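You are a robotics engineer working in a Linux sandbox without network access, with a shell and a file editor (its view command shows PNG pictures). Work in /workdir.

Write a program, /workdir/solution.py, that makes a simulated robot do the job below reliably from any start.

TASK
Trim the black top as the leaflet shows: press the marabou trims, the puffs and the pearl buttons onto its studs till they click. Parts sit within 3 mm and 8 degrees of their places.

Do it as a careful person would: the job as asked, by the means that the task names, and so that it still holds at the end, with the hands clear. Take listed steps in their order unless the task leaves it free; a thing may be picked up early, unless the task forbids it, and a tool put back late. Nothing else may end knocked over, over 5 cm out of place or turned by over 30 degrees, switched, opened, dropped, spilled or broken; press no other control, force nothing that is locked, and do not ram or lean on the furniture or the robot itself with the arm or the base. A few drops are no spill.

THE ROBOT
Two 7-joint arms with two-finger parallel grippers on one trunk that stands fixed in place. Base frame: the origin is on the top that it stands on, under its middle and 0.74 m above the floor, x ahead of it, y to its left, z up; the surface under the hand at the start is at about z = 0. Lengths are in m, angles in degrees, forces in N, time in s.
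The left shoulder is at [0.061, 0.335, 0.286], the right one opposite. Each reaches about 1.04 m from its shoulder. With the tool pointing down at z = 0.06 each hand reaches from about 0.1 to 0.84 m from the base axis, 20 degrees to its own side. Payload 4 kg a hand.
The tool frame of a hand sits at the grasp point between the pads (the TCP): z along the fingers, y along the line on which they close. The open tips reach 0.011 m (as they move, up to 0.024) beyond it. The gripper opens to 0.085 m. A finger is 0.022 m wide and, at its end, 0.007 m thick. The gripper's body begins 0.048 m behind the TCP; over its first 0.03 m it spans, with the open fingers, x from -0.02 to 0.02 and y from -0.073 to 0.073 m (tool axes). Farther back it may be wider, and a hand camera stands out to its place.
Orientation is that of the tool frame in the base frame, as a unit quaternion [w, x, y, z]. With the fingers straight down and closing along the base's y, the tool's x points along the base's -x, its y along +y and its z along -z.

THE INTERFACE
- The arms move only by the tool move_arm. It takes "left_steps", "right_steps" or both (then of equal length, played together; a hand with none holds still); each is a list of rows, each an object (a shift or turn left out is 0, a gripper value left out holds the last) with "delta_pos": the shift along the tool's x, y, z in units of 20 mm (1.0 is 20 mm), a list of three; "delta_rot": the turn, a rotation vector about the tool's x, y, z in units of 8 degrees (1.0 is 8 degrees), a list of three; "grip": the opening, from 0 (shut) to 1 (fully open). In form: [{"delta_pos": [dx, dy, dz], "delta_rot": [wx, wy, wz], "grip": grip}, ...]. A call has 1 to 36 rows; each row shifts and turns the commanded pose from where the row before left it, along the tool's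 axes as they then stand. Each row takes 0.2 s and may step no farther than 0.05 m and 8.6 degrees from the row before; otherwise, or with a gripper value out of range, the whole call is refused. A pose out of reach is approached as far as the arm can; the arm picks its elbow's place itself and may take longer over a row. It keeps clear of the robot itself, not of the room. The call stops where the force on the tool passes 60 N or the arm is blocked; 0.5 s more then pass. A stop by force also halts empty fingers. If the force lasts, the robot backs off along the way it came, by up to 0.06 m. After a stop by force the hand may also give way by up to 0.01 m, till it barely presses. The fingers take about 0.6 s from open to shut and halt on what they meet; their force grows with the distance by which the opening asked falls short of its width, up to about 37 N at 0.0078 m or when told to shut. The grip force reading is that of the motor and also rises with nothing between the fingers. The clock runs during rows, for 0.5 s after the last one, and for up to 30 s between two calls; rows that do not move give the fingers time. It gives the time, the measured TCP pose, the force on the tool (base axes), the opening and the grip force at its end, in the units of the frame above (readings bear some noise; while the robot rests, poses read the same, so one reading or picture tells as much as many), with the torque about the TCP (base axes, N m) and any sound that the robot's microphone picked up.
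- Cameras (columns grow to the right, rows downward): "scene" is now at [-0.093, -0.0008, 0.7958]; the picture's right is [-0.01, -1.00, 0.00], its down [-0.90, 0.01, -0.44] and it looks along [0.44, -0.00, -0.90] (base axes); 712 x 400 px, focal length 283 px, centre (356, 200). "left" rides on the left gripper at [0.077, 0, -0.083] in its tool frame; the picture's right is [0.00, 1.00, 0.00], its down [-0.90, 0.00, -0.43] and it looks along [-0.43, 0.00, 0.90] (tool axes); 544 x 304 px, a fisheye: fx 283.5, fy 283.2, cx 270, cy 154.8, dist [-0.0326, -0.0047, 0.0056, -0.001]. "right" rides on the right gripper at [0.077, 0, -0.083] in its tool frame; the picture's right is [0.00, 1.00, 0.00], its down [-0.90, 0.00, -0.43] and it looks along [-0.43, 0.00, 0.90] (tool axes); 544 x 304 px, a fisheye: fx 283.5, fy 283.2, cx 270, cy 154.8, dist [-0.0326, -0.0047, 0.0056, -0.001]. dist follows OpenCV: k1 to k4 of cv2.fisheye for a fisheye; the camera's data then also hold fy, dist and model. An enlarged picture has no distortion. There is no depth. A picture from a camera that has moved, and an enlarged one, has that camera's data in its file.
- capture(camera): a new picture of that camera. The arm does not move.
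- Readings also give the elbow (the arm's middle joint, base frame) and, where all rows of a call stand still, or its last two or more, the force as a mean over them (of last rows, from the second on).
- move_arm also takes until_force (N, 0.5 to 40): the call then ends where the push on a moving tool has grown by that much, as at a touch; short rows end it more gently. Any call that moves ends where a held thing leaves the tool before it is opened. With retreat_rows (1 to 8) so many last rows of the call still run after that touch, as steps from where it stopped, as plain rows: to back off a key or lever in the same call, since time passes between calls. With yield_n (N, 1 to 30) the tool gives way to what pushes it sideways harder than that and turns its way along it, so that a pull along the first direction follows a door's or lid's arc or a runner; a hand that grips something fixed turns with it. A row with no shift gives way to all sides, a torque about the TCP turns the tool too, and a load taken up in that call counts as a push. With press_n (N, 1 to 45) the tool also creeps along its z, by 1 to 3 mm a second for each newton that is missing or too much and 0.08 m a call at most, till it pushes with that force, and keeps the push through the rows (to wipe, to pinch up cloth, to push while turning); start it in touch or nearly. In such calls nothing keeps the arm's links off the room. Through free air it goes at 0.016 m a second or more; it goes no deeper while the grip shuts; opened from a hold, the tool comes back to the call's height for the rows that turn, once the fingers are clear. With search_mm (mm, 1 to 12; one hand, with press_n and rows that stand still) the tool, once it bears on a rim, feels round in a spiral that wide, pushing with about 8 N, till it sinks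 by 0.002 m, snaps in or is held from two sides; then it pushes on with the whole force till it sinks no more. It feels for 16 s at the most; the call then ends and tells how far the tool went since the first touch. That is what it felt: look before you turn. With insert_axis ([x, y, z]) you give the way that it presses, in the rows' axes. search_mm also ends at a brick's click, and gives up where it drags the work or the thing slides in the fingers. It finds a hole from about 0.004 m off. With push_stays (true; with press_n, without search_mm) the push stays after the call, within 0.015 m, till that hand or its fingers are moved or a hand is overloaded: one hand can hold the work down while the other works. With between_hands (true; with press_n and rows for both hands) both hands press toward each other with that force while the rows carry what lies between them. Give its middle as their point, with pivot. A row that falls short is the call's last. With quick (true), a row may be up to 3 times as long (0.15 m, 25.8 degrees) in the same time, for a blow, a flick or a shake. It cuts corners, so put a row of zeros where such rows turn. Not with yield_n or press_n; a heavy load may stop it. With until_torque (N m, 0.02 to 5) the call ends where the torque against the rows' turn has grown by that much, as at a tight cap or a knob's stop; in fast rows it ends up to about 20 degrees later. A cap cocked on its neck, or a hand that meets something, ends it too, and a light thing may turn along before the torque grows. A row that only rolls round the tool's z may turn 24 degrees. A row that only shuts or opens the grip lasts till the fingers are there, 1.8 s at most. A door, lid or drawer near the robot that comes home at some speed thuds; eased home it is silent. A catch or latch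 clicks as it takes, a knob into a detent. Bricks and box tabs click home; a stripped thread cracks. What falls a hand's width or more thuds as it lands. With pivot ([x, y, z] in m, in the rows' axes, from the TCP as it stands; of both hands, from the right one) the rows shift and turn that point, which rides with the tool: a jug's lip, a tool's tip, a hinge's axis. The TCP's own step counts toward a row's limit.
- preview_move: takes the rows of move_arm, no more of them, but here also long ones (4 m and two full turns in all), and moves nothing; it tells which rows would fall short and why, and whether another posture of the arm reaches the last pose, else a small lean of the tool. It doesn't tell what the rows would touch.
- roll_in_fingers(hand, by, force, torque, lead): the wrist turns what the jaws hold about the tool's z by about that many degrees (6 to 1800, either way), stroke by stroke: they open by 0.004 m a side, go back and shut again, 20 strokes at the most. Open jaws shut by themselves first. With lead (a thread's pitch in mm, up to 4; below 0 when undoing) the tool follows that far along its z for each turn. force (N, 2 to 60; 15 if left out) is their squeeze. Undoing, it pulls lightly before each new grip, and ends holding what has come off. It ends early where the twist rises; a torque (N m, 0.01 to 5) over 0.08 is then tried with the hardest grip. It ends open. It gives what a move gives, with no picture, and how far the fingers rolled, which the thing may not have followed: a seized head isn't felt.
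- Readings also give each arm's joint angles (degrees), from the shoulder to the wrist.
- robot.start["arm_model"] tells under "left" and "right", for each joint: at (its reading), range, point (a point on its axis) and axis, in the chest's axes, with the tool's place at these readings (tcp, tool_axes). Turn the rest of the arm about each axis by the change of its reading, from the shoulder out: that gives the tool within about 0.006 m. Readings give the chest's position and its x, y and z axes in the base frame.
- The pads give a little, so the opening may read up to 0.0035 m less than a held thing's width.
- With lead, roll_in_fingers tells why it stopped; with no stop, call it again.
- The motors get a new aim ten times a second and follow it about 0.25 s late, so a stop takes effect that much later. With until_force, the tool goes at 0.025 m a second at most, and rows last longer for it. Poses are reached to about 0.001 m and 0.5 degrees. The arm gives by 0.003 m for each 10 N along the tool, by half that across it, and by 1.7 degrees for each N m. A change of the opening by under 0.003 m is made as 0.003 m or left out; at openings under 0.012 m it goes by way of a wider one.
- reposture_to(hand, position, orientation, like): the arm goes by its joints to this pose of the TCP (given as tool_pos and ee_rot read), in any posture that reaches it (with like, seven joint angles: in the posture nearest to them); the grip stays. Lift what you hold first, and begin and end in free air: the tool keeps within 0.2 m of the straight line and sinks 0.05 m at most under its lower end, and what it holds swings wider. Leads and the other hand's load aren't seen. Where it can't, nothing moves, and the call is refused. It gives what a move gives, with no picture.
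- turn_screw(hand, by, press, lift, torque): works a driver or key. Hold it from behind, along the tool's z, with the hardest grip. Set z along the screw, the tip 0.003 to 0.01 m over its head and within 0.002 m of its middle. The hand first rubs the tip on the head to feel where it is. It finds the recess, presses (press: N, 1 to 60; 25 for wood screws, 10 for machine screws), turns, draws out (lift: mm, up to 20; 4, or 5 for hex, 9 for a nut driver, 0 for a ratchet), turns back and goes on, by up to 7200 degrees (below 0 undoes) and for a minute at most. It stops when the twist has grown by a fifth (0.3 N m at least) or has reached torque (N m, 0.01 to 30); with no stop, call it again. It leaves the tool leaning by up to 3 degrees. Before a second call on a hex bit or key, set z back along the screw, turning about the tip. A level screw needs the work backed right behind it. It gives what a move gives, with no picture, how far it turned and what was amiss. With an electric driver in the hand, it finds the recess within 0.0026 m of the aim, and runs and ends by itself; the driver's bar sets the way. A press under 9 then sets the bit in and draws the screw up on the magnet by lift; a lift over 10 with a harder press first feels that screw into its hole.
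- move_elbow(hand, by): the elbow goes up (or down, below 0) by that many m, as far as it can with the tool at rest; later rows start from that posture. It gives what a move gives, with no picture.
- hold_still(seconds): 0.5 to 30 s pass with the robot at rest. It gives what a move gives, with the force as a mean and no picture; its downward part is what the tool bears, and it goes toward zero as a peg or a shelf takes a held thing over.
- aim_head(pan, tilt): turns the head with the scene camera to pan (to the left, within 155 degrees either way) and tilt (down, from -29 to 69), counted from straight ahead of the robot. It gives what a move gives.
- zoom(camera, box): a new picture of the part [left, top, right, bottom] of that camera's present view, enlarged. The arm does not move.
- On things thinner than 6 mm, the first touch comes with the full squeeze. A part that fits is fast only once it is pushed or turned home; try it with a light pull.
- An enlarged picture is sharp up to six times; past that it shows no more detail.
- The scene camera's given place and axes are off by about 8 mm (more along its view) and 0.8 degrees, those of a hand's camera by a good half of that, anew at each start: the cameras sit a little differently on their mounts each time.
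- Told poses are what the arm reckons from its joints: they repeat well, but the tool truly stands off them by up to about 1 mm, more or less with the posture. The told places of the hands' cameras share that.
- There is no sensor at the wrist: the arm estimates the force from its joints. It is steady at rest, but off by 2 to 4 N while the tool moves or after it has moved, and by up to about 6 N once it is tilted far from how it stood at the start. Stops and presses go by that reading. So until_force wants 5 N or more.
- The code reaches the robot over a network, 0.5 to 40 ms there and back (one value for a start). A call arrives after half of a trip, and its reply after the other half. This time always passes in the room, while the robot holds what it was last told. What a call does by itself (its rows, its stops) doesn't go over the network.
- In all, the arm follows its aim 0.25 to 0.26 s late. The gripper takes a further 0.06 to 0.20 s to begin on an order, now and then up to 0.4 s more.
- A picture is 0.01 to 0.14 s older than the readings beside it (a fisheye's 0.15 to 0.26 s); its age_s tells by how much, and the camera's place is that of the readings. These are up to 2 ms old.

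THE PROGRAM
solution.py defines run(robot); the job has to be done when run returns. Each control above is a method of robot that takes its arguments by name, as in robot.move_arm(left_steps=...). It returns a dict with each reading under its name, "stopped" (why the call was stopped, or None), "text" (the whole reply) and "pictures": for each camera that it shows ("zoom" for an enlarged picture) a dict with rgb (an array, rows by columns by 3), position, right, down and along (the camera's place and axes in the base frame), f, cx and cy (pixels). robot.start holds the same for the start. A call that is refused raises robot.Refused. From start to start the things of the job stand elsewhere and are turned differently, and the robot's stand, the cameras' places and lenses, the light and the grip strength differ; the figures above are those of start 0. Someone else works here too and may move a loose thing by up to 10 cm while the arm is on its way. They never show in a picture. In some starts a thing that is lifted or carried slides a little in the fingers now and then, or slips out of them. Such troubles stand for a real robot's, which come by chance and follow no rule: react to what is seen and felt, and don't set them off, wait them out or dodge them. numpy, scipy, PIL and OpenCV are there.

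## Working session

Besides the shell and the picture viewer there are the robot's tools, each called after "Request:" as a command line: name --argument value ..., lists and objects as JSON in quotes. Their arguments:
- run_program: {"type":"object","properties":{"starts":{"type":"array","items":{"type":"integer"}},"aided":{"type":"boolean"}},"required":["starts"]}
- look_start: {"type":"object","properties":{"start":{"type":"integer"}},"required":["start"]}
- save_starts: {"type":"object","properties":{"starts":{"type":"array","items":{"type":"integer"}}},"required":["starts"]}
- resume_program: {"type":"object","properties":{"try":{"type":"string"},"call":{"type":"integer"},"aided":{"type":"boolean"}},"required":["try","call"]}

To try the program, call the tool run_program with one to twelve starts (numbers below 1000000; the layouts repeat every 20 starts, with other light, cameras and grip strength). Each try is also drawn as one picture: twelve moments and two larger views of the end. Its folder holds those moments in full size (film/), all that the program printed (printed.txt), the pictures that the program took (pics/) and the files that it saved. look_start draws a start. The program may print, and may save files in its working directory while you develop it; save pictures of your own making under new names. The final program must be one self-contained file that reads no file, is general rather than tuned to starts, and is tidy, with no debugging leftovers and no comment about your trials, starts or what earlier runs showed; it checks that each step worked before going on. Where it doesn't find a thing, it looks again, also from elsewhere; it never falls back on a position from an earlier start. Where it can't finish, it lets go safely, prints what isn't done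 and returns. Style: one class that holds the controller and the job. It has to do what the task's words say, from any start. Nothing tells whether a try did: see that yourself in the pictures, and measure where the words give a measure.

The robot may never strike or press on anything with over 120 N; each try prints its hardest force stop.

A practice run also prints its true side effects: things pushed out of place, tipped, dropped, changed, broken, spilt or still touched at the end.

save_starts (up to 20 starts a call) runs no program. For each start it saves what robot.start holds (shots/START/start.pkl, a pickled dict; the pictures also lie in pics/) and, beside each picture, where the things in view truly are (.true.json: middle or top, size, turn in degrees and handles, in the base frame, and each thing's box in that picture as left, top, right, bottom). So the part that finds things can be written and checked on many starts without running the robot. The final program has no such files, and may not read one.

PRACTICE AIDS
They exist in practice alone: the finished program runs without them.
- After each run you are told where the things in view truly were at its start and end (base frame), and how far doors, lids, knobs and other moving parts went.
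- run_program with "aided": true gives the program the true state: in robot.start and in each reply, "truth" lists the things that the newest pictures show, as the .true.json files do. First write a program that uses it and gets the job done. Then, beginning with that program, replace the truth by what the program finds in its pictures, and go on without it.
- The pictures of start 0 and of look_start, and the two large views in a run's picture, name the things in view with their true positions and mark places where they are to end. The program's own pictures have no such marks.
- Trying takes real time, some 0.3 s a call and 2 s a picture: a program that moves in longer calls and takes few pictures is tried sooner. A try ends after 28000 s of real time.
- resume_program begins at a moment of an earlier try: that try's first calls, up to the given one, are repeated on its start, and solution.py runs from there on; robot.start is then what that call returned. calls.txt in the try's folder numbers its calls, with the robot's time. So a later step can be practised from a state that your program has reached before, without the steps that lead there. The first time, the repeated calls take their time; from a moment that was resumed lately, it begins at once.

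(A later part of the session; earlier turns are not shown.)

```bash
cd /workdir; cat src/3_see.py src/4_parts.py
```

```text
    # ------------------------------------------------------------------ cameras

    def make_view(self, camera, picture):
        """A pinhole picture, with what is needed to measure in it."""
        return SimpleNamespace(
            camera=camera, rgb=picture["rgb"], position=np.array(picture["position"]), f=picture["f"],
            axes=np.column_stack([picture["right"], picture["down"], picture["along"]]),
            centre=np.array([picture["cx"], picture["cy"]]) - 0.5,
            tools={hand: (*self.pose(hand), self.gap(hand)) for hand in HANDS},
            joints={hand: self.joints(hand) for hand in HANDS})

    def look(self, camera, window=None):
        """A new picture; `window` is (left, top, right, bottom) in focal lengths from the centre."""
        if camera in HANDS:
            self.call("hold_still", seconds=0.5)  # a hand's picture lags behind the readings
        if window is None:
            return self.make_view(camera, self.robot.capture(camera=camera)["pictures"][camera])
        lens = self.robot.start["pictures"][camera]
        height, width = lens["rgb"].shape[:2]
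        box = np.clip(np.multiply(window, lens["f"]) + [lens["cx"], lens["cy"]] * 2, 0, [width, height] * 2)
        reply = self.robot.zoom(camera=camera, box=[int(edge) for edge in box])
        return self.make_view(camera, reply["pictures"]["zoom"])

    def scene_look(self, points):
        """An enlarged picture from the head that holds these points."""
        view = self.scene_view
        spread = (self.project(view, points) - view.centre) / view.f
        return self.look("scene", np.r_[spread.min(axis=0), spread.max(axis=0)])

    def camera_pose(self, view, mount=None):
        """The told pose of a camera, corrected for how it sits on its mount."""
        mount = self.mount[view.camera] if mount is None else mount
        return view.position + view.axes @ mount[:3], view.axes @ cv2.Rodrigues(mount[3:])[0]

    def project(self, view, points):
        position, axes = self.camera_pose(view)
        local = (points - position) @ axes
        return view.centre + view.f * local[..., :2] / np.maximum(local[..., 2:], 1e-3)

    def on_level(self, view, pixels, z, mount=None):
        """Where the rays through these pixels meet the level z."""
        position, axes = self.camera_pose(view, mount)
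        flat = (pixels - view.centre) / view.f
        rays = flat @ axes[:, :2].T + axes[:, 2]
        return position + rays * (z - position[2]) / np.minimum(rays[..., 2:], -1e-3)

    def sample(self, view, image, points):
        """The image's values at these points of the room; NaN outside it."""
        pixels = self.project(view, points).astype(np.float32)
        return cv2.remap(image, pixels, None, cv2.INTER_LINEAR, borderValue=(np.nan,) * 4)

    @staticmethod
    def brightness(view):
        return np.log(view.rgb.astype(np.float32).mean(axis=2) + 8)

    # ------------------------------------------------------------------ the board

    def from_board(self, points, z=0.0, board=None):
        """Points (x, y) of the board's frame in the base frame, at height z."""
        x, y, yaw = self.board if board is None else board
        return np.asarray(points) @ turn("z", yaw)[:, :2].T + [x, y, z]

    def to_board(self, points):
        return (points - [*self.board[:2], 0.0]) @ turn("z", self.board[2])

    def spot_top(self, view):
        """The rough pose of the black top: a dark oblong with a light border."""
        cell = 0.005
        xs, ys = np.arange(-0.1, 0.85, cell), np.arange(-0.75, 0.75, cell)
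        grid = np.stack(np.meshgrid(xs, ys, [STUD_Z], indexing="ij"), axis=-1)[:, :, 0]
        bright = self.sample(view, self.brightness(view), grid)
        bright = np.nan_to_num(bright, nan=float(np.nanmedian(bright)))
        span = np.arange(-48, 49) * cell
        best = (0.0, None)
        for yaw in range(-30, 31, 3):
            local = np.stack(np.meshgrid(span, span, indexing="ij"), axis=-1) @ turn("z", yaw)[:2, :2]
            outside = np.max(np.abs(local - TOP_MIDDLE) - TOP_HALF, axis=-1)
            inner, border = outside < -0.005, (outside > 0.005) & (outside < 0.03)
            kernel = (border / border.sum() - inner / inner.sum()).astype(np.float32)
            contrast = cv2.filter2D(bright, -1, kernel)
            i, j = np.unravel_index(contrast.argmax(), contrast.shape)
            best = max(best, (contrast[i, j], (xs[i], ys[j], yaw)), key=lambda entry: entry[0])
        return np.array(best[1]) if best[0] > 0.5 else None

    def find_studs(self, view):
        """The pixels of the bright discs on the dark cloth."""
        cell = 0.0005
        xs, ys = np.arange(-0.17, 0.19, cell), np.arange(-0.22, 0.22, cell)
        grid = self.from_board(np.stack(np.meshgrid(xs, ys, indexing="ij"), axis=-1), STUD_Z)
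        bright = self.sample(view, cv2.GaussianBlur(self.brightness(view), (0, 0), 0.7), grid)
        unseen = np.isnan(bright)
        bright[unseen] = 0
        raised = bright - cv2.morphologyEx(bright, cv2.MORPH_OPEN, np.ones((37, 37), np.uint8))
        labels, _ = ndimage.label(raised > 0.4)
        found = []
        for index, box in enumerate(ndimage.find_objects(labels), 1):
            blob = labels[box] == index
            if not 18 < min(blob.shape) <= max(blob.shape) < 44 or ndimage.binary_dilation(unseen[box]).any():
                continue
            blob &= raised[box] > 0.55 * np.median(raised[box][blob])
            hull = cv2.convexHull(np.argwhere(blob).astype(np.float32))
            moments = cv2.moments(hull)
            radius = np.sqrt(moments["m00"] / np.pi)
            if abs(radius * cell / STUD_RADIUS - 1) > 0.25 or cv2.minEnclosingCircle(hull)[1] > 1.16 * radius:
                continue
            middle = np.array([moments["m10"], moments["m01"]]) / moments["m00"] + [box[0].start, box[1].start]
            found.append(self.from_board(middle * cell + [xs[0], ys[0]], STUD_Z))
        return self.project(view, np.array(found).reshape(-1, 3))

    def match_studs(self, view, reach):
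        """The pixels of the studs in view, and which studs they are; the board may be `reach` off."""
        pixels = self.find_studs(view)
        seen = self.on_level(view, pixels, STUD_Z)[:, :2]
        best = (0.0, np.zeros(len(seen), bool), np.zeros(len(seen), int))
        for twist in (0.0, -1.5, 1.5, -3.0, 3.0) if reach > 0.01 else (0.0,):
            offsets = seen[:, None] - self.from_board(STUDS, board=self.board + [0, 0, twist])[:, :2]
            for shift in offsets[np.linalg.norm(offsets, axis=2) < reach]:
                misses = np.linalg.norm(offsets - shift, axis=2)
                votes = np.maximum(1 - (misses.min(axis=1) / min(reach, 0.008)) ** 2, 0)
                if votes.sum() > best[0]:
                    best = (votes.sum(), votes > 0, misses.argmin(axis=1))
        return pixels[best[1]], best[2][best[1]]

    def fit_studs(self, sightings, free_mount=True, free_board=True):
        """Fits the board's pose and the camera's mount to studs; returns them and the scatter."""
        spread = np.r_[[0.008] * 3, [0.015] * 3] if free_mount else np.full(6, 1e-6)
        spread = np.r_[spread, [0.1, 0.1, 20.0] if free_board else [1e-6] * 3]
        guess = np.r_[self.mount[sightings[0][0].camera], self.board]

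        def misses(change):
            x = guess + change * spread
            return np.concatenate([
                (self.on_level(view, pixels, STUD_Z, x[:6]) - self.from_board(STUDS[which], STUD_Z, x[6:]))[:, :2]
                for view, pixels, which in sightings]).ravel()

        change = least_squares(lambda c: np.r_[misses(c) / 0.0008, c], np.zeros(9), loss="soft_l1").x
        fitted = guess + change * spread
        return fitted[:6], fitted[6:], np.sqrt(np.mean(misses(change) ** 2))

    def find_board(self):
        """Finds the board from the head, turning the head if it isn't in view."""
        view = self.make_view("scene", self.robot.start["pictures"]["scene"])
        for aim in (None, (0, 60), (25, 55), (-25, 55), (0, 45)):
            if aim:
                self.call("aim_head", pan=aim[0], tilt=aim[1])
                view = self.look("scene")
            self.scene_view, self.board = view, self.spot_top(view)
            if self.board is None:
                continue
            close = self.scene_look(self.from_board(STUDS * 1.4, STUD_Z))
            pixels, which = self.match_studs(close, 0.03)
            if len(which) >= 9:
                self.board = self.fit_studs([(close, pixels, which)], free_mount=False)[1]
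                return
        raise RuntimeError("the top's studs can't be found")

    def calibrate(self, hand):
        """Looks at the studs from several sides, to learn the board's pose and the camera's mount."""
        sightings = []
        for swivel in (-115, 0, 115, 60, -60):
            pos = self.from_board((0.0, -0.06 * np.sin(np.radians(swivel))), 0.19)
            q = self.posture(hand, pos, pointing_down(heading(pos - self.arms[hand].shoulder) + swivel))
            if q is None or not self.attempt(self.swing, hand, q):
                continue
            view = self.look(hand, WIDE)
            pixels, which = self.match_studs(view, 0.04)
            if len(which) >= 6:
                sightings.append((view, pixels, which))
            if len(sightings) >= 3:
                mount, board, scatter = self.fit_studs(sightings)
                self.note(f"{hand} camera fitted to the studs within {scatter * 1000:.2f} mm")
                if scatter < 0.0015:
                    self.mount[hand], self.board = mount, board
                    return sightings
        raise RuntimeError(f"the {hand} camera can't be fitted to the studs")

    def rest_posture(self, hand):
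        """A posture well out to the hand's own side, as far as the wall allows."""
        side = 1 if hand == "left" else -1
        for bearing in range(55, -20, -5):
            pos = self.arms[hand].shoulder + turn("z", side * bearing) @ [0.33, 0, -0.05]
            q = self.posture(hand, pos, pointing_down(side * bearing))
            balls = np.vstack([self.arm_balls(hand, q)[1], self.hand_balls(*self.forward(hand, q)[:2], FULL_GAP)])
            if (self.room_clearance(balls[:, :3]) - balls[:, 3]).min() > 0.06:
                break
        return q

    def park(self, *hands):
        """Takes these arms to their rest, unless they are there."""
        for hand in hands:
            rest = self.rest_posture(hand)
            self.resting[hand] = self.robot_balls(hand, rest)
            if np.abs(self.joints(hand) - rest).max() > 0.03:
                self.swing(hand, rest)

    # ------------------------------------------------------------------ the room

    def guess_room(self):
        """Until they are measured, the leaflet and the walls are taken to be close round the board."""
        leaflet = self.from_board((BOARD_MIDDLE[0] + BOARD_HALF[0] + LEAFLET_FOOT[0] + 0.01, 0.0))
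        self.room = SimpleNamespace(leaflet=np.r_[leaflet[:2], self.board[2]],
                                    back=leaflet[0] + LEAFLET_FOOT[0], left=leaflet[1] + 0.6)

    def measure_leaflet(self, view):
        """Fits the light face of the leaflet to the picture by its top and side edges."""
        slope = LEAFLET_RIDGE - LEAFLET_FOOT * [-1, 1, 1]
        sides = [(LEAFLET_RIDGE * [1, side, 1] - share * slope, [0, side, 0])
                 for side in (-1, 1) for share in np.linspace(0.05, 0.9, 14)]
        ridge = [(LEAFLET_RIDGE * [1, share, 1], slope / np.linalg.norm(slope)) for share in np.linspace(-1, 1, 20)]
        edge, outward = (np.array(column, float) for column in zip(*sides, *ridge))
        bright = cv2.GaussianBlur(self.brightness(view), (0, 0), 1.0)
        x, y, yaw = self.room.leaflet
        shifts = np.array(list(itertools.product(np.arange(-0.03, 0.04, 0.002), np.arange(-0.06, 0.06, 0.002), [0])))
        best = (0.0, self.room.leaflet)
        for twist in yaw + np.arange(-6, 7):
            inner, outer = (self.sample(view, bright, (edge + step * outward) @ turn("z", twist).T
                                        + [x, y, 0] + shifts[:, None]) for step in (-0.002, 0.002))
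            score = np.clip(np.nan_to_num(inner - outer), -0.05, 0.2).mean(axis=1)
            if score.max() > best[0]:
                best = (score.max(), np.r_[shifts[score.argmax(), :2] + [x, y], twist])
        self.room.leaflet = best[1]

    def measure_walls(self, views):
        """The walls stand where the table's colour ends, behind the leaflet and to the left."""
        x, y, _ = self.room.leaflet
        across = np.arange(0.26, 0.55, 0.005)
        scans = {"back": (x + np.arange(0.03, 0.2, 0.002), np.r_[y - across, y + across], (0, 1, 2)),
                 "left": (y + np.arange(0.45, 0.8, 0.002), np.arange(x - 0.4, x + 0.05, 0.005), (1, 0, 2))}
        for wall, (out, along, order) in scans.items():
            grid = np.stack(np.meshgrid(out, along, [0.0], indexing="ij"), axis=-1)[:, :, 0][..., order]
            tints = []
            for view in views:
                tint = self.tints(view)[1]
                tint[self.robot_mask(view)] = np.nan
                tints.append(self.sample(view, tint, grid))
            tint = np.hstack(tints)
            rise = tint[6:] - tint[:-6]
            rise = np.clip(np.nan_to_num(rise), -0.15, 0.15).sum(axis=1) / np.maximum(np.isfinite(rise).sum(axis=1), 20)
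            if rise.max() > 0.03:
                top = np.maximum(rise - 0.7 * rise.max(), 0) * (np.abs(np.arange(len(rise)) - rise.argmax()) < 8)
                setattr(self.room, wall, np.average(out[3:-3], weights=top))

    def measure_room(self):
        """With both arms at rest: fits the head's camera to the studs, then finds leaflet and walls."""
        self.call("aim_head", pan=float(heading(self.board[:2] - self.scene_view.position[:2]) / 2), tilt=62)
        self.scene_view = self.look("scene")
        view = self.scene_look(np.vstack([self.from_board(STUDS * 1.4, STUD_Z),
                                          self.from_board([(0.38, 0.25), (0.38, -0.25)], 0.28)]))
        pixels, which = self.match_studs(view, 0.04)
        if len(which) >= 9:
            self.mount["scene"] = self.fit_studs([(view, pixels, which)], free_board=False)[0]
        self.measure_leaflet(view)
        self.measure_walls(self.table_views())

    def table_views(self):
        """Enlarged pictures from the head of the table's two halves, and of the board."""
        areas = [[(x, side * y) for x in (-0.32, 0.42) for y in (-0.03, 0.68)] for side in (1, -1)]
        return [self.scene_look(self.from_board(area)) for area in areas + [corners(BOARD_MIDDLE, BOARD_HALF + 0.04)]]

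    # ------------------------------------------------------------------ the parts

    @staticmethod
    def tints(view):
        """Redness and blueness of each pixel, and its brightness."""
        blur = 1.2 if view.camera in HANDS else 0.9
        red, green, blue = np.log(cv2.GaussianBlur(view.rgb.astype(np.float32), (0, 0), blur) + 6).transpose(2, 0, 1)
        return red - green, blue - green, cv2.GaussianBlur(view.rgb.astype(np.float32).mean(axis=2), (0, 0), 0.6)

    def finger_blocks(self, pos, rot, gap):
        """Convex blocks that cover the fingers and the palm, as the hand's own camera sees them."""
        half = gap / 2
        shapes = [[(0.012, half, half + 0.009, 0.025), (0.012, half - 0.001, half + 0.012, -0.016)],
                  [(0.008, half + 0.004, half + 0.016, 0.016), (0.015, half + 0.002, half + 0.032, -0.012)],
                  [(0.02, half + 0.002, half + 0.042, -0.014), (0.021, 0.012, 0.078, -0.05)],
                  [(0.022, 0.0, 0.078, -0.047), (0.04, 0.0, 0.06, -0.075)]]
        return [np.array([(sign * x, side * y, z) for x, near, far, z in shape for y in (near, far) for sign in (-1, 1)])
                @ rot.T + pos for shape in shapes for side in (-1, 1)]

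    def silhouette(self, view, blocks):
        """The pixels that these convex blocks cover."""
        mask = np.zeros(view.rgb.shape[:2], np.uint8)
        position, axes = self.camera_pose(view)
        for block in blocks:
            depth = (block - position) @ axes[:, 2] - 0.02
            ahead, behind = block[depth > 0], block[depth <= 0]
            if len(ahead):
                share = depth[depth > 0][:, None] / (depth[depth > 0][:, None] - depth[depth <= 0])
                cuts = ahead[:, None] + share[..., None] * (behind - ahead[:, None])
                pixels = self.project(view, np.vstack([ahead, cuts.reshape(-1, 3)]))
                cv2.fillConvexPoly(mask, cv2.convexHull(np.clip(pixels, -2e4, 2e4).round().astype(np.int32)), 1)
        return mask > 0

    def robot_mask(self, view):
        """The pixels in which the robot or the leaflet may be seen."""
        x, y, yaw = self.room.leaflet
        wedge = np.vstack([corners(0, LEAFLET_FOOT + 0.004), LEAFLET_RIDGE * [1, 1.02, 1.02],
                           LEAFLET_RIDGE * [1, -1.02, 1.02]])
        blocks = [wedge @ turn("z", yaw).T + [x, y, 0]]
        ring = np.array([(np.cos(a), np.sin(a), 0) for a in np.radians(np.arange(0, 360, 30))])
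        posts = [(arm.shoulder * [1, 1, 0], arm.shoulder, 0.053) for arm in self.arms.values()]
        posts += MAST[:2 + (view.camera != "scene")]
        blocks += [np.vstack([a + ring * radius, b + ring * radius]) for a, b, radius in posts]
        balls = []
        for hand, (pos, rot, gap) in view.tools.items():
            balls += self.arm_balls(hand, view.joints[hand])
            if hand == view.camera:
                blocks += self.finger_blocks(pos, rot, gap)
            else:
                balls.append(self.hand_balls(pos, rot, gap) + [0, 0, 0, 0.01])
        for ball in np.vstack(balls):
            ray = ball[:3] - view.position
            facing = Rotation.align_vectors([ray / np.linalg.norm(ray)], [UP])[0].as_matrix()
            blocks.append(ball[:3] + ring @ facing.T * ball[3] * 1.1)
        return self.silhouette(view, blocks)

    def board_blocks(self):
        """The board and its two brackets."""
        boxes = [corners(np.r_[BOARD_MIDDLE, BOARD_Z / 2], np.r_[BOARD_HALF + 0.004, BOARD_Z / 2])]
        boxes += [corners(BRACKET_MIDDLE * [1, side, 1], BRACKET_HALF + 0.002) for side in (-1, 1)]
        return [self.from_board(box[:, :2]) + box * UP for box in boxes]

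    def on_table(self, points, margin=0.0):
        """Whether these points lie over the table."""
        local = self.to_board(points)
        return ((points[..., 0] < self.room.back - margin) & (points[..., 1] < self.room.left - margin)
                & (local[..., 0] > TABLE_FRONT + margin) & (local[..., 1] > TABLE_RIGHT + margin))

    def read_colours(self, view):
        """Adds to a view each kind's pixels, told against the table's colour, and the pixels that hide the table."""
        if hasattr(view, "masks"):
            return
        red, blue, bright = self.tints(view)
        spots = self.on_level(view, np.indices(bright.shape)[::-1].transpose(1, 2, 0), 0.0)
        view.hidden = self.robot_mask(view) | ~self.on_table(spots, 0.003)
        view.board = self.silhouette(view, self.board_blocks())
        bare = ~view.hidden & ~view.board & self.on_table(spots, 0.02)
        if bare.mean() > 0.05 or view.camera not in self.table_tint:
            bare &= bright > 0.6 * np.percentile(bright[bare], 80)
            self.table_tint[view.camera] = [np.median(channel[bare]) for channel in (red, blue, bright)]
        table_red, table_blue, table_bright = self.table_tint[view.camera]
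        ground = cv2.medianBlur(bright.astype(np.uint8), 41)
        pearl = (bright > 1.12 * ground) & (view.camera == "scene")
        red, blue, bright = red - table_red, blue - table_blue, bright / table_bright
        gold = (blue - red < (-0.12 if view.camera == "scene" else -0.2)) & (blue < -0.08) & (bright > 0.1)
        view.masks = {"button": gold | (pearl & ndimage.binary_dilation(gold, iterations=10)),
                      "white trim": (blue - red > 0.06) & (red < 0.06) & (bright > 0.42),
                      "black trim": (bright < (0.33 if view.camera == "scene" else 0.25)) & (red < 0.12) & (blue > -0.1),
                      "puff": (red > 0.2) & (blue > 0.1)}

    @staticmethod
    def outline(part):
        """Points on a part's convex shape."""
        shape = KINDS[part.kind]
        angles = np.radians(np.arange(7.5, 360, 15))
        points = np.array([(radius * np.cos(a) + np.sign(np.cos(a)) * shape.half, radius * np.sin(a), z)
                           for radius, z in shape.outline for a in angles])
        return points @ turn("z", part.yaw).T + part.pos

    def fit_part(self, view, kind, blob, hidden, z):
        """The part at height z whose outline matches a blob, or None."""
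        pixels = np.argwhere(blob)[:, ::-1]
        hull = cv2.convexHull(pixels.astype(np.float32))[:, 0]
        flat = self.on_level(view, hull, z + KINDS[kind].waist)
        middle, (length, width), angle = cv2.minAreaRect(flat[:, :2].astype(np.float32))
        guess = np.r_[middle, np.radians(angle + 90 * (width > length))]
        angles = np.radians(np.arange(0, 360, 10))
        ways = np.column_stack([np.cos(angles), np.sin(angles)])
        outermost = hull[(hull @ ways.T).argmax(axis=0)]
        free = ~ndimage.binary_dilation(hidden, iterations=3, border_value=1)[tuple(outermost[:, ::-1].astype(int).T)]
        if free.mean() < 0.4:
            return None
        ways, extent = ways[free], (outermost * ways).sum(axis=1)[free] + 0.5
        shape = self.outline(Part(kind, np.zeros(3)))
        pixel = np.linalg.norm(flat.mean(axis=0) - view.position) / view.f

        def misses(x):
            points = shape @ cv2.Rodrigues(UP * x[2])[0].T + [x[0], x[1], z]
            reach = (self.project(view, points) @ ways.T).max(axis=0)
            return np.r_[(reach - extent) * pixel, 2e-3 * (x[2] - guess[2])]

        fit = least_squares(misses, guess, loss="soft_l1", f_scale=0.001, x_scale=[1, 1, 20])
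        misfit = np.sqrt(np.mean(fit.fun ** 2))
        allowed = pixel + (0.003 if kind in self.dropped else 0.0012)
        if misfit > allowed or (kind != "button" and len(pixels) < 0.75 * cv2.contourArea(hull)):
            return None
        return Part(kind, np.r_[fit.x[:2], z], np.degrees(fit.x[2]) if KINDS[kind].half else 0.0, free.mean())

    def find_parts(self, view):
        """The parts in a picture that lie on the table."""
        self.read_colours(view)
        hidden = view.hidden | view.board
        found = []
        for kind, mask in view.masks.items():
            shape = KINDS[kind]
            tidy, span = (cv2.MORPH_CLOSE, 5) if kind == "button" else (cv2.MORPH_OPEN, 3)
            mask = cv2.morphologyEx((mask & ~hidden).astype(np.uint8), tidy, np.ones((span, span), np.uint8))
            labels, _ = ndimage.label(mask, np.ones((3, 3)))
            for index, box in enumerate(ndimage.find_objects(labels), 1):
                middle = self.on_level(view, np.array([(side.start + side.stop) / 2 for side in box[::-1]]), shape.waist)
                size = np.hypot(*labels[box].shape) * np.linalg.norm(middle - view.position) / view.f
                if 0.4 < size / (2 * shape.radius + 2 * shape.half) < 3.0:
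                    found.append(self.fit_part(view, kind, labels == index, hidden, 0.0))
        return [part for part in found if part]

    def shows(self, view, points):
        """Whether a picture shows these points near the table."""
        self.read_colours(view)
        covered = (view.hidden | view.board).astype(np.float32)
        ahead = (points - view.position) @ view.axes[:, 2] > 0.02
        return ahead & (self.sample(view, covered, points[None])[0] < 0.5)

    def out_of_sight(self, points):
        return ~np.any([self.shows(view, points) for view in self.overview], axis=0)

    def note_parts(self, view):
        """Brings the list of loose parts up to date with a picture."""
        standing = [part for part in self.parts if part.tilt == 0]
        self.parts = [part for part in self.parts if self.shows(view, self.outline(part)).mean() < 0.9]
        for part in self.find_parts(view):
            if part.kind in self.dropped and not any(
                    other.kind == part.kind and np.linalg.norm(other.pos - part.pos) < 0.008 for other in standing):
                part.tilt = None
            twins = [other for other in self.parts
                     if other.kind == part.kind and self.part_clearance(part.pos, other) < 0.004]
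            if part.whole > 0.7 or not twins:
                self.parts = [other for other in self.parts if other not in twins] + [part]

    def loose(self, kind):
        return [part for part in self.parts if part.kind == kind]

    def survey(self):
        """Looks over the table from the head, with both arms out of the way."""
        self.park(*HANDS)
        self.overview = self.table_views()
        for view in self.overview:
            self.note_parts(view)

    def peer_at(self, spot):
        """A picture of a spot of the table from a hand's camera, or None if none gets a sight of it."""
        for pitch, hand in itertools.product((10, 30, -15), self.nearer_hands(spot)):
            options = []
            for yaw in range(0, 360, 30):
                rot = pointing_down(yaw, pitch)
                eye = spot - rot @ [-0.06, 0, 0.31]
                q = self.posture(hand, eye - rot @ HAND_CAMERA, rot)
                if q is not None and self.room_clearance(np.linspace(spot, eye, 8)[1:]).min() > 0.01:
                    room = self.clearance(hand, q, self.gap(hand), self.resting[self.other(hand)])
                    options += [(abs(q[0]) + abs(q[6]), yaw, q)] if room > 0.03 and abs(q[0]) < 2.0 else []
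            if options:
                self.park(self.other(hand))
                if self.attempt(self.swing, hand, min(options)[2]):
                    return self.look(hand, WIDE)
        return None

    def search(self, kind):
        """Looks for a part with the hands, wherever the head can't see."""
        cells = self.from_board(list(itertools.product(np.arange(-0.39, 0.37, 0.03), np.arange(-0.57, 0.63, 0.03))))
        cells = cells[self.on_table(cells, 0.01) & (self.room_clearance(cells) > 0.012) & self.out_of_sight(cells)
                      & (self.off_board(cells) > 0.015)]
        while len(cells) and not self.loose(kind):
            near = np.linalg.norm(cells[:, None] - cells, axis=2) < 0.08
            choice = (near.sum(axis=1) / (np.linalg.norm(cells[:, :2] - self.board[:2], axis=1) + 0.05) ** 3).argmax()
            view = self.peer_at(cells[choice])
            done = np.linalg.norm(cells - cells[choice], axis=1) < 0.04
            if view:
                self.note_parts(view)
                done |= self.shows(view, cells)
            cells = cells[~done]

    def off_board(self, points):
        """How far these points lie outside the board, seen from above."""
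        return beyond(np.abs(self.to_board(points)[..., :2] - BOARD_MIDDLE) - BOARD_HALF)

    def held_ends(self, view, part):
        """How far each end of a part lies from where it should, along its heading; NaN where it isn't seen."""
        self.read_colours(view)
        facing = turn("z", part.yaw)
        middle = part.pos + UP * KINDS[part.kind].waist
        along = (self.on_level(view, self.project(view, self.outline(part)), middle[2]) - middle) @ facing[:, 0]
        image = view.masks[part.kind].astype(np.float32)
        outward = np.arange(-0.006, 0.0061, 0.0002)
        ends = []
        for end in (along.max(), along.min()):
            grid = np.stack(np.meshgrid(end + np.sign(end) * outward, np.linspace(-0.003, 0.003, 7), [0.0],
                                        indexing="ij"), axis=-1)[:, :, 0]
            cover = self.sample(view, image, grid @ facing.T + middle).mean(axis=1)
            edges = outward[:-1][(cover[:-1] >= 0.5) & (cover[1:] < 0.5)]
            ends.append(np.sign(end) * min(edges, key=abs) if len(edges) else np.nan)
        return np.array(ends)
```

```bash
cd /workdir; cat src/5_plan.py
```

```text
    # ------------------------------------------------------------------ planning

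    def make_grasp(self, kind, pitch, roll, along, play):
        """A tool pose in a part's frame, with the camera toward its x and the finger tips just above its foot."""
        shape = KINDS[kind]
        rot = pointing_down(0, pitch, roll)
        gap = 2 * shape.radius + play
        spare = 0.0 if roll else max(shape.spare - abs(pitch) / 12000, 0.002)
        height = spare - (corners(UP * TIP, [0.011, gap / 2 + 0.007, 0]) @ rot[2]).min()
        pad = rot @ [-0.005 * np.clip(pitch / 25, -1, 1), 0, TIP - 0.004]
        across = (shape.waist - height - pad[2]) * rot[2, 1] / rot[1, 1] - pad[1]
        pos = np.array([along - pad[0], across, height])
        load = (self.outline(Part(kind, np.zeros(3)))[::3] - pos) @ rot
        return SimpleNamespace(kind=kind, pos=pos, rot=rot, gap=gap, roll=roll, load=load)

    def grasps(self, kind, leans, rolls=None):
        """Groups of grasps with these pitches, the most upright first; with `rolls` they may be off centre, too."""
        trim = KINDS[kind].half > 0
        offsets = (0,) if rolls is None else (0, 0.025, -0.025, 0.042, -0.042) if trim else (0, 0.005, -0.005)
        for lean, roll in sorted(itertools.product(leans, rolls if rolls and trim else (0,)),
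                                 key=lambda pair: pair[0] + 3 * pair[1]):
            for play in (0.016, 0.008)[roll > 0:] if lean + roll <= 55 else ():
                yield [self.make_grasp(kind, pitch, side, along, play)
                       for along, pitch, side in itertools.product(offsets, {lean, -lean}, {roll, -roll})]

    @staticmethod
    def tool_at(grasp, stop):
        """The tool's pose that holds a part at a stop (x, y, z, heading)."""
        facing = turn("z", stop[3])
        return stop[:3] + facing @ grasp.pos, facing @ grasp.rot

    def tamping_poses(self, grasp, stop):
        """The poses in which the shut finger tips rest on a part at a stop, over each of its sockets."""
        shape, facing = KINDS[grasp.kind], turn("z", stop[3])
        tip = grasp.rot @ [np.clip(-grasp.rot[2, 0] / 5, -0.0095, 0.0095), 0, TIP]
        return [(stop[:3] + facing @ ([0.95 * along, 0, shape.outline[-1][1]] - tip), facing @ grasp.rot)
                for along in shape.sockets]

    def part_clearance(self, points, part):
        """Distance of each point from a part."""
        shape = KINDS[part.kind]
        reach = turn("z", part.yaw)[:, 0] * shape.half
        middle = part.pos + UP * shape.waist
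        return to_segment(points, middle - reach, middle + reach) - shape.radius

    def ground_gaps(self, points, target=None):
        """Distance of each point from the table, the board and the parts but the target."""
        local = self.to_board(points)
        folded = np.column_stack([local[:, 0], np.abs(local[:, 1]), local[:, 2]])
        board = np.column_stack([np.abs(local[:, :2] - BOARD_MIDDLE) - BOARD_HALF, local[:, 2] - BOARD_Z + 0.002])
        gaps = [local[:, 2] + 0.004, beyond(board), beyond(np.abs(folded - BRACKET_MIDDLE) - BRACKET_HALF),
                (np.linalg.norm((folded - CUP_MIDDLE) / CUP_HALF, axis=1) - 1) * 0.03 + 0.006]
        gaps += [self.part_clearance(points, part) for part in self.parts + self.placed if part is not target]
        return np.minimum.reduce(gaps)

    def fingers_fit(self, pose, gap, target):
        """Whether the hand in this pose keeps off the table, the board and the parts but the target."""
        balls = self.hand_balls(*pose, gap)
        return (self.ground_gaps(balls[:, :3], target) - balls[:, 3]).min() > 0.0015

    def stances(self, hand, grasp, part, gap, keep):
        """The ways in which a hand can be at a part or a place with this grasp: headings and postures."""
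        found = []
        for yaw in part.yaw + np.arange(0, 360, 180 if KINDS[part.kind].half or 0 < (part.tilt or 0) < 180 else 15):
            stop = np.r_[part.pos, yaw]
            pos, rot = self.tool_at(grasp, stop)
            failed = any(hand == miss[0] and np.linalg.norm(pos - miss[1]) < 0.006 and np.trace(rot.T @ miss[2]) > 2.98
                         for miss in self.misses)
            q = self.posture(hand, pos, rot) if not failed and self.fingers_fit((pos, rot), gap, part) else None
            if q is None:
                continue
            room = self.clearance(hand, q, gap, self.resting[self.other(hand)])
            above = [(pos + UP * 0.04, rot)] + (self.tamping_poses(grasp, stop) if part in self.places else [])
            back = [(pos - share * HOVER * rot[:, 2], rot) for share in (0.5, 1)]
            hover = self.trace(hand, q, back, gap, keep) if room >= keep else None
            if hover is not None and self.trace(hand, q, above, gap, keep) is not None:
                wound = -np.degrees(q[0] + q[6])
                found.append(SimpleNamespace(yaw=wound + wrap(yaw - wound), q=q, hover=hover,
                                             cost=abs(q[6]) / 3 + 20 * max(0.05 - room, 0)))
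        return found

    def way(self, grasp, stops):
        """The tool's poses along straight legs between stops, without the first."""
        poses = []
        for a, b in zip(stops, stops[1:]):
            count = int(np.ceil(max(np.linalg.norm((b - a)[:3]) / 0.02, abs((b - a)[3]) / 6)))
            poses += [self.tool_at(grasp, stop) for stop in np.linspace(a, b, count + 1)[1:]]
        return poses

    def route(self, hand, q, grasp, start, end, keep):
        """The stops by which a held part gets from one stop up and over to above another, or None."""
        height = max(KINDS[grasp.kind].carry, start[2] + 0.035)
        first, last = np.r_[start[:2], height], np.r_[end[:2], height]
        ring = first + 0.05 * np.array([turn("z", angle)[:, 0] for angle in range(0, 360, 20)])
        clear = ring[self.room_clearance(ring).argmax()] if self.room_clearance(first[None])[0] < 0.09 else first
        detours = [self.from_board(spot, height) for spot in itertools.product(
            (-0.2, -0.08, 0.05), (-0.42, -0.28, -0.14, 0, 0.14, 0.28, 0.42))]
        detours.sort(key=lambda spot: np.linalg.norm(spot - first) + np.linalg.norm(spot - last))
        for middle, out, shares in itertools.product(
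                [(first + last) / 2] + detours[:8], [clear, first][:1 + (clear is not first)], ((0.5, 0.5), (0, 1))):
            stops = [start] + [np.r_[spot, start[3] + share * (end[3] - start[3])]
                               for spot, share in zip((first, out, middle, middle, last), (0, 0, *shares, 1))]
            if self.trace(hand, q, self.way(grasp, stops), 2 * KINDS[grasp.kind].radius, keep, grasp.load) is not None:
                return stops
        return None

    def transfer(self, hand, grasp, part, targets, keep):
        """A plan to take a part to one of these targets with this hand and grasp, or None."""
        picks = self.stances(hand, grasp, part, grasp.gap, keep)
        for target in targets if picks else ():
            puts = self.stances(hand, grasp, target, 2 * KINDS[part.kind].radius + RELEASE, keep)
            pairs = sorted(itertools.product(picks, puts),
                           key=lambda pair: pair[0].cost + pair[1].cost + abs(pair[0].yaw - pair[1].yaw) / 120)
            for pick, put in pairs[:2]:
                if self.route(hand, pick.q, grasp, np.r_[part.pos, pick.yaw], np.r_[target.pos, put.yaw], keep):
                    return SimpleNamespace(hand=hand, grasp=grasp, part=part, target=target, pick=pick, put=put, keep=keep)
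        return None

    def best_transfer(self, parts, targets, keep, leans, rolls=None):
        """The most upright transfer of one of these parts, by the nearer hand if it can."""
        for grasps in self.grasps(parts[0].kind, leans, rolls):
            for rank, grasp, part in itertools.product((0, 1), grasps, parts):
                plan = self.transfer(self.nearer_hands(part.pos)[rank], grasp, part, targets, keep)
                if plan:
                    return plan
        return None

    def free_spots(self, part):
        """Bare spots of the table with room all round and well in reach, the nearest to this part first."""
        spots = self.from_board(list(itertools.product(np.arange(-0.24, 0.15, 0.04), np.arange(-0.52, 0.53, 0.04))))
        room = [self.room_clearance(spots) - 0.05, self.off_board(spots)]
        room += [self.part_clearance(spots, other) for other in self.parts if other is not part]
        reach = np.min([np.linalg.norm((spots - arm.shoulder)[:, :2], axis=1) for arm in self.arms.values()], axis=0)
        spots = spots[(np.minimum.reduce(room) > KINDS[part.kind].half + 0.04) & self.on_table(spots, 0.09)
                      & (reach > 0.28) & (reach < 0.65)]
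        return spots[np.argsort(np.linalg.norm(spots - part.pos, axis=1) + 0.3 * self.out_of_sight(spots))]

    def fetch_plan(self, parts, useful):
        """A plan to put one of these parts on a free spot where it is `useful`, or None."""
        options = []
        for part in parts:
            swivels = (0, 45, -45, 90) if KINDS[part.kind].half or part.tilt else (0,)
            targets = (replace(part, pos=spot, yaw=part.yaw + swivel) for spot in self.free_spots(part) for swivel in swivels)
            others, self.parts = self.parts, [other for other in self.parts if other is not part]
            options.append((part, list(itertools.islice(filter(useful, targets), 24))[::3]))
            self.parts = others
        for (keep, rolls), (part, targets) in itertools.product(
                ((KEEP, (0, 14, 20)), (0.008, (0, 14, 20, 26)), (0.005, (26, 32))), options):
            plan = self.best_transfer([part], targets, keep, (0, 10, 17, 25, 35, 45), rolls) if targets else None
            if plan:
                return plan
        return None

    def make_plan(self, parts, place):
        """The most upright way to bring one of these parts to a place, by way of a free spot if need be."""
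        gap = 2 * KINDS[place.kind].radius + RELEASE
        for keep in (KEEP, 0.008):
            leans = [lean for lean in (0, 10, 17, 25) if any(
                self.stances(hand, grasp, place, gap, keep)
                for hand in HANDS for grasp in next(self.grasps(place.kind, [lean])))]
            leans = leans[:2 if place.kind == "button" else 3]
            plan = leans and (self.best_transfer(parts, [place], keep, leans) or self.fetch_plan(
                parts, lambda part: self.best_transfer([part], [place], keep, leans)))
            if plan:
                return plan
        raise RuntimeError(f"no {place.kind} can be reached")

    def turning(self, part, pose, lean):
        """The tool's poses that lift a toppled part a little and swing it toward upright, from one lean to another."""
        shape = KINDS[part.kind]
        hinge = turn("z", part.yaw)[:, 0 if shape.half else 1]
        middle = part.pos + UP * (shape.radius - 0.002)
        swings = Rotation.from_rotvec(np.linspace(0, -lean, 14)[:, None] * hinge, degrees=True).as_matrix()
        return [(middle + UP * 0.012 + swing @ (pose[0] - middle), swing @ pose[1]) for swing in swings]

    def turn_plan(self, part):
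        """A plan to grip a toppled part with a leaning hand that ends leaning the other way, or None."""
        shape = KINDS[part.kind]
        swing = min(sum(shape.leans), part.tilt)
        lean = swing * shape.leans[0] / sum(shape.leans)
        for hand, sign in itertools.product(self.nearer_hands(part.pos), (1, -1)):
            grasp = self.make_grasp(part.kind, *((0, sign * lean, 0, 0.008) if shape.half else (sign * lean, 0, 0, 0.014)))
            for pick in sorted(self.stances(hand, grasp, part, grasp.gap, KEEP), key=lambda stance: stance.cost):
                for yaw in (pick.yaw, pick.yaw + 180) if part.tilt == 180 else (part.yaw,):
                    poses = self.turning(replace(part, yaw=yaw), self.tool_at(grasp, np.r_[part.pos, pick.yaw]), swing)
                    pos, rot = poses[-1]
                    if (-rot[2, 2] > np.cos(np.radians(swing - lean + 2))
                            and self.fingers_fit((pos - UP * 0.004, rot), grasp.gap, part)
                            and self.trace(hand, pick.q, poses + [(pos - HOVER * rot[:, 2], rot)], grasp.gap, KEEP) is not None):
                        return SimpleNamespace(hand=hand, grasp=grasp, part=part, pick=pick, yaw=yaw, swing=swing)
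        return None
```

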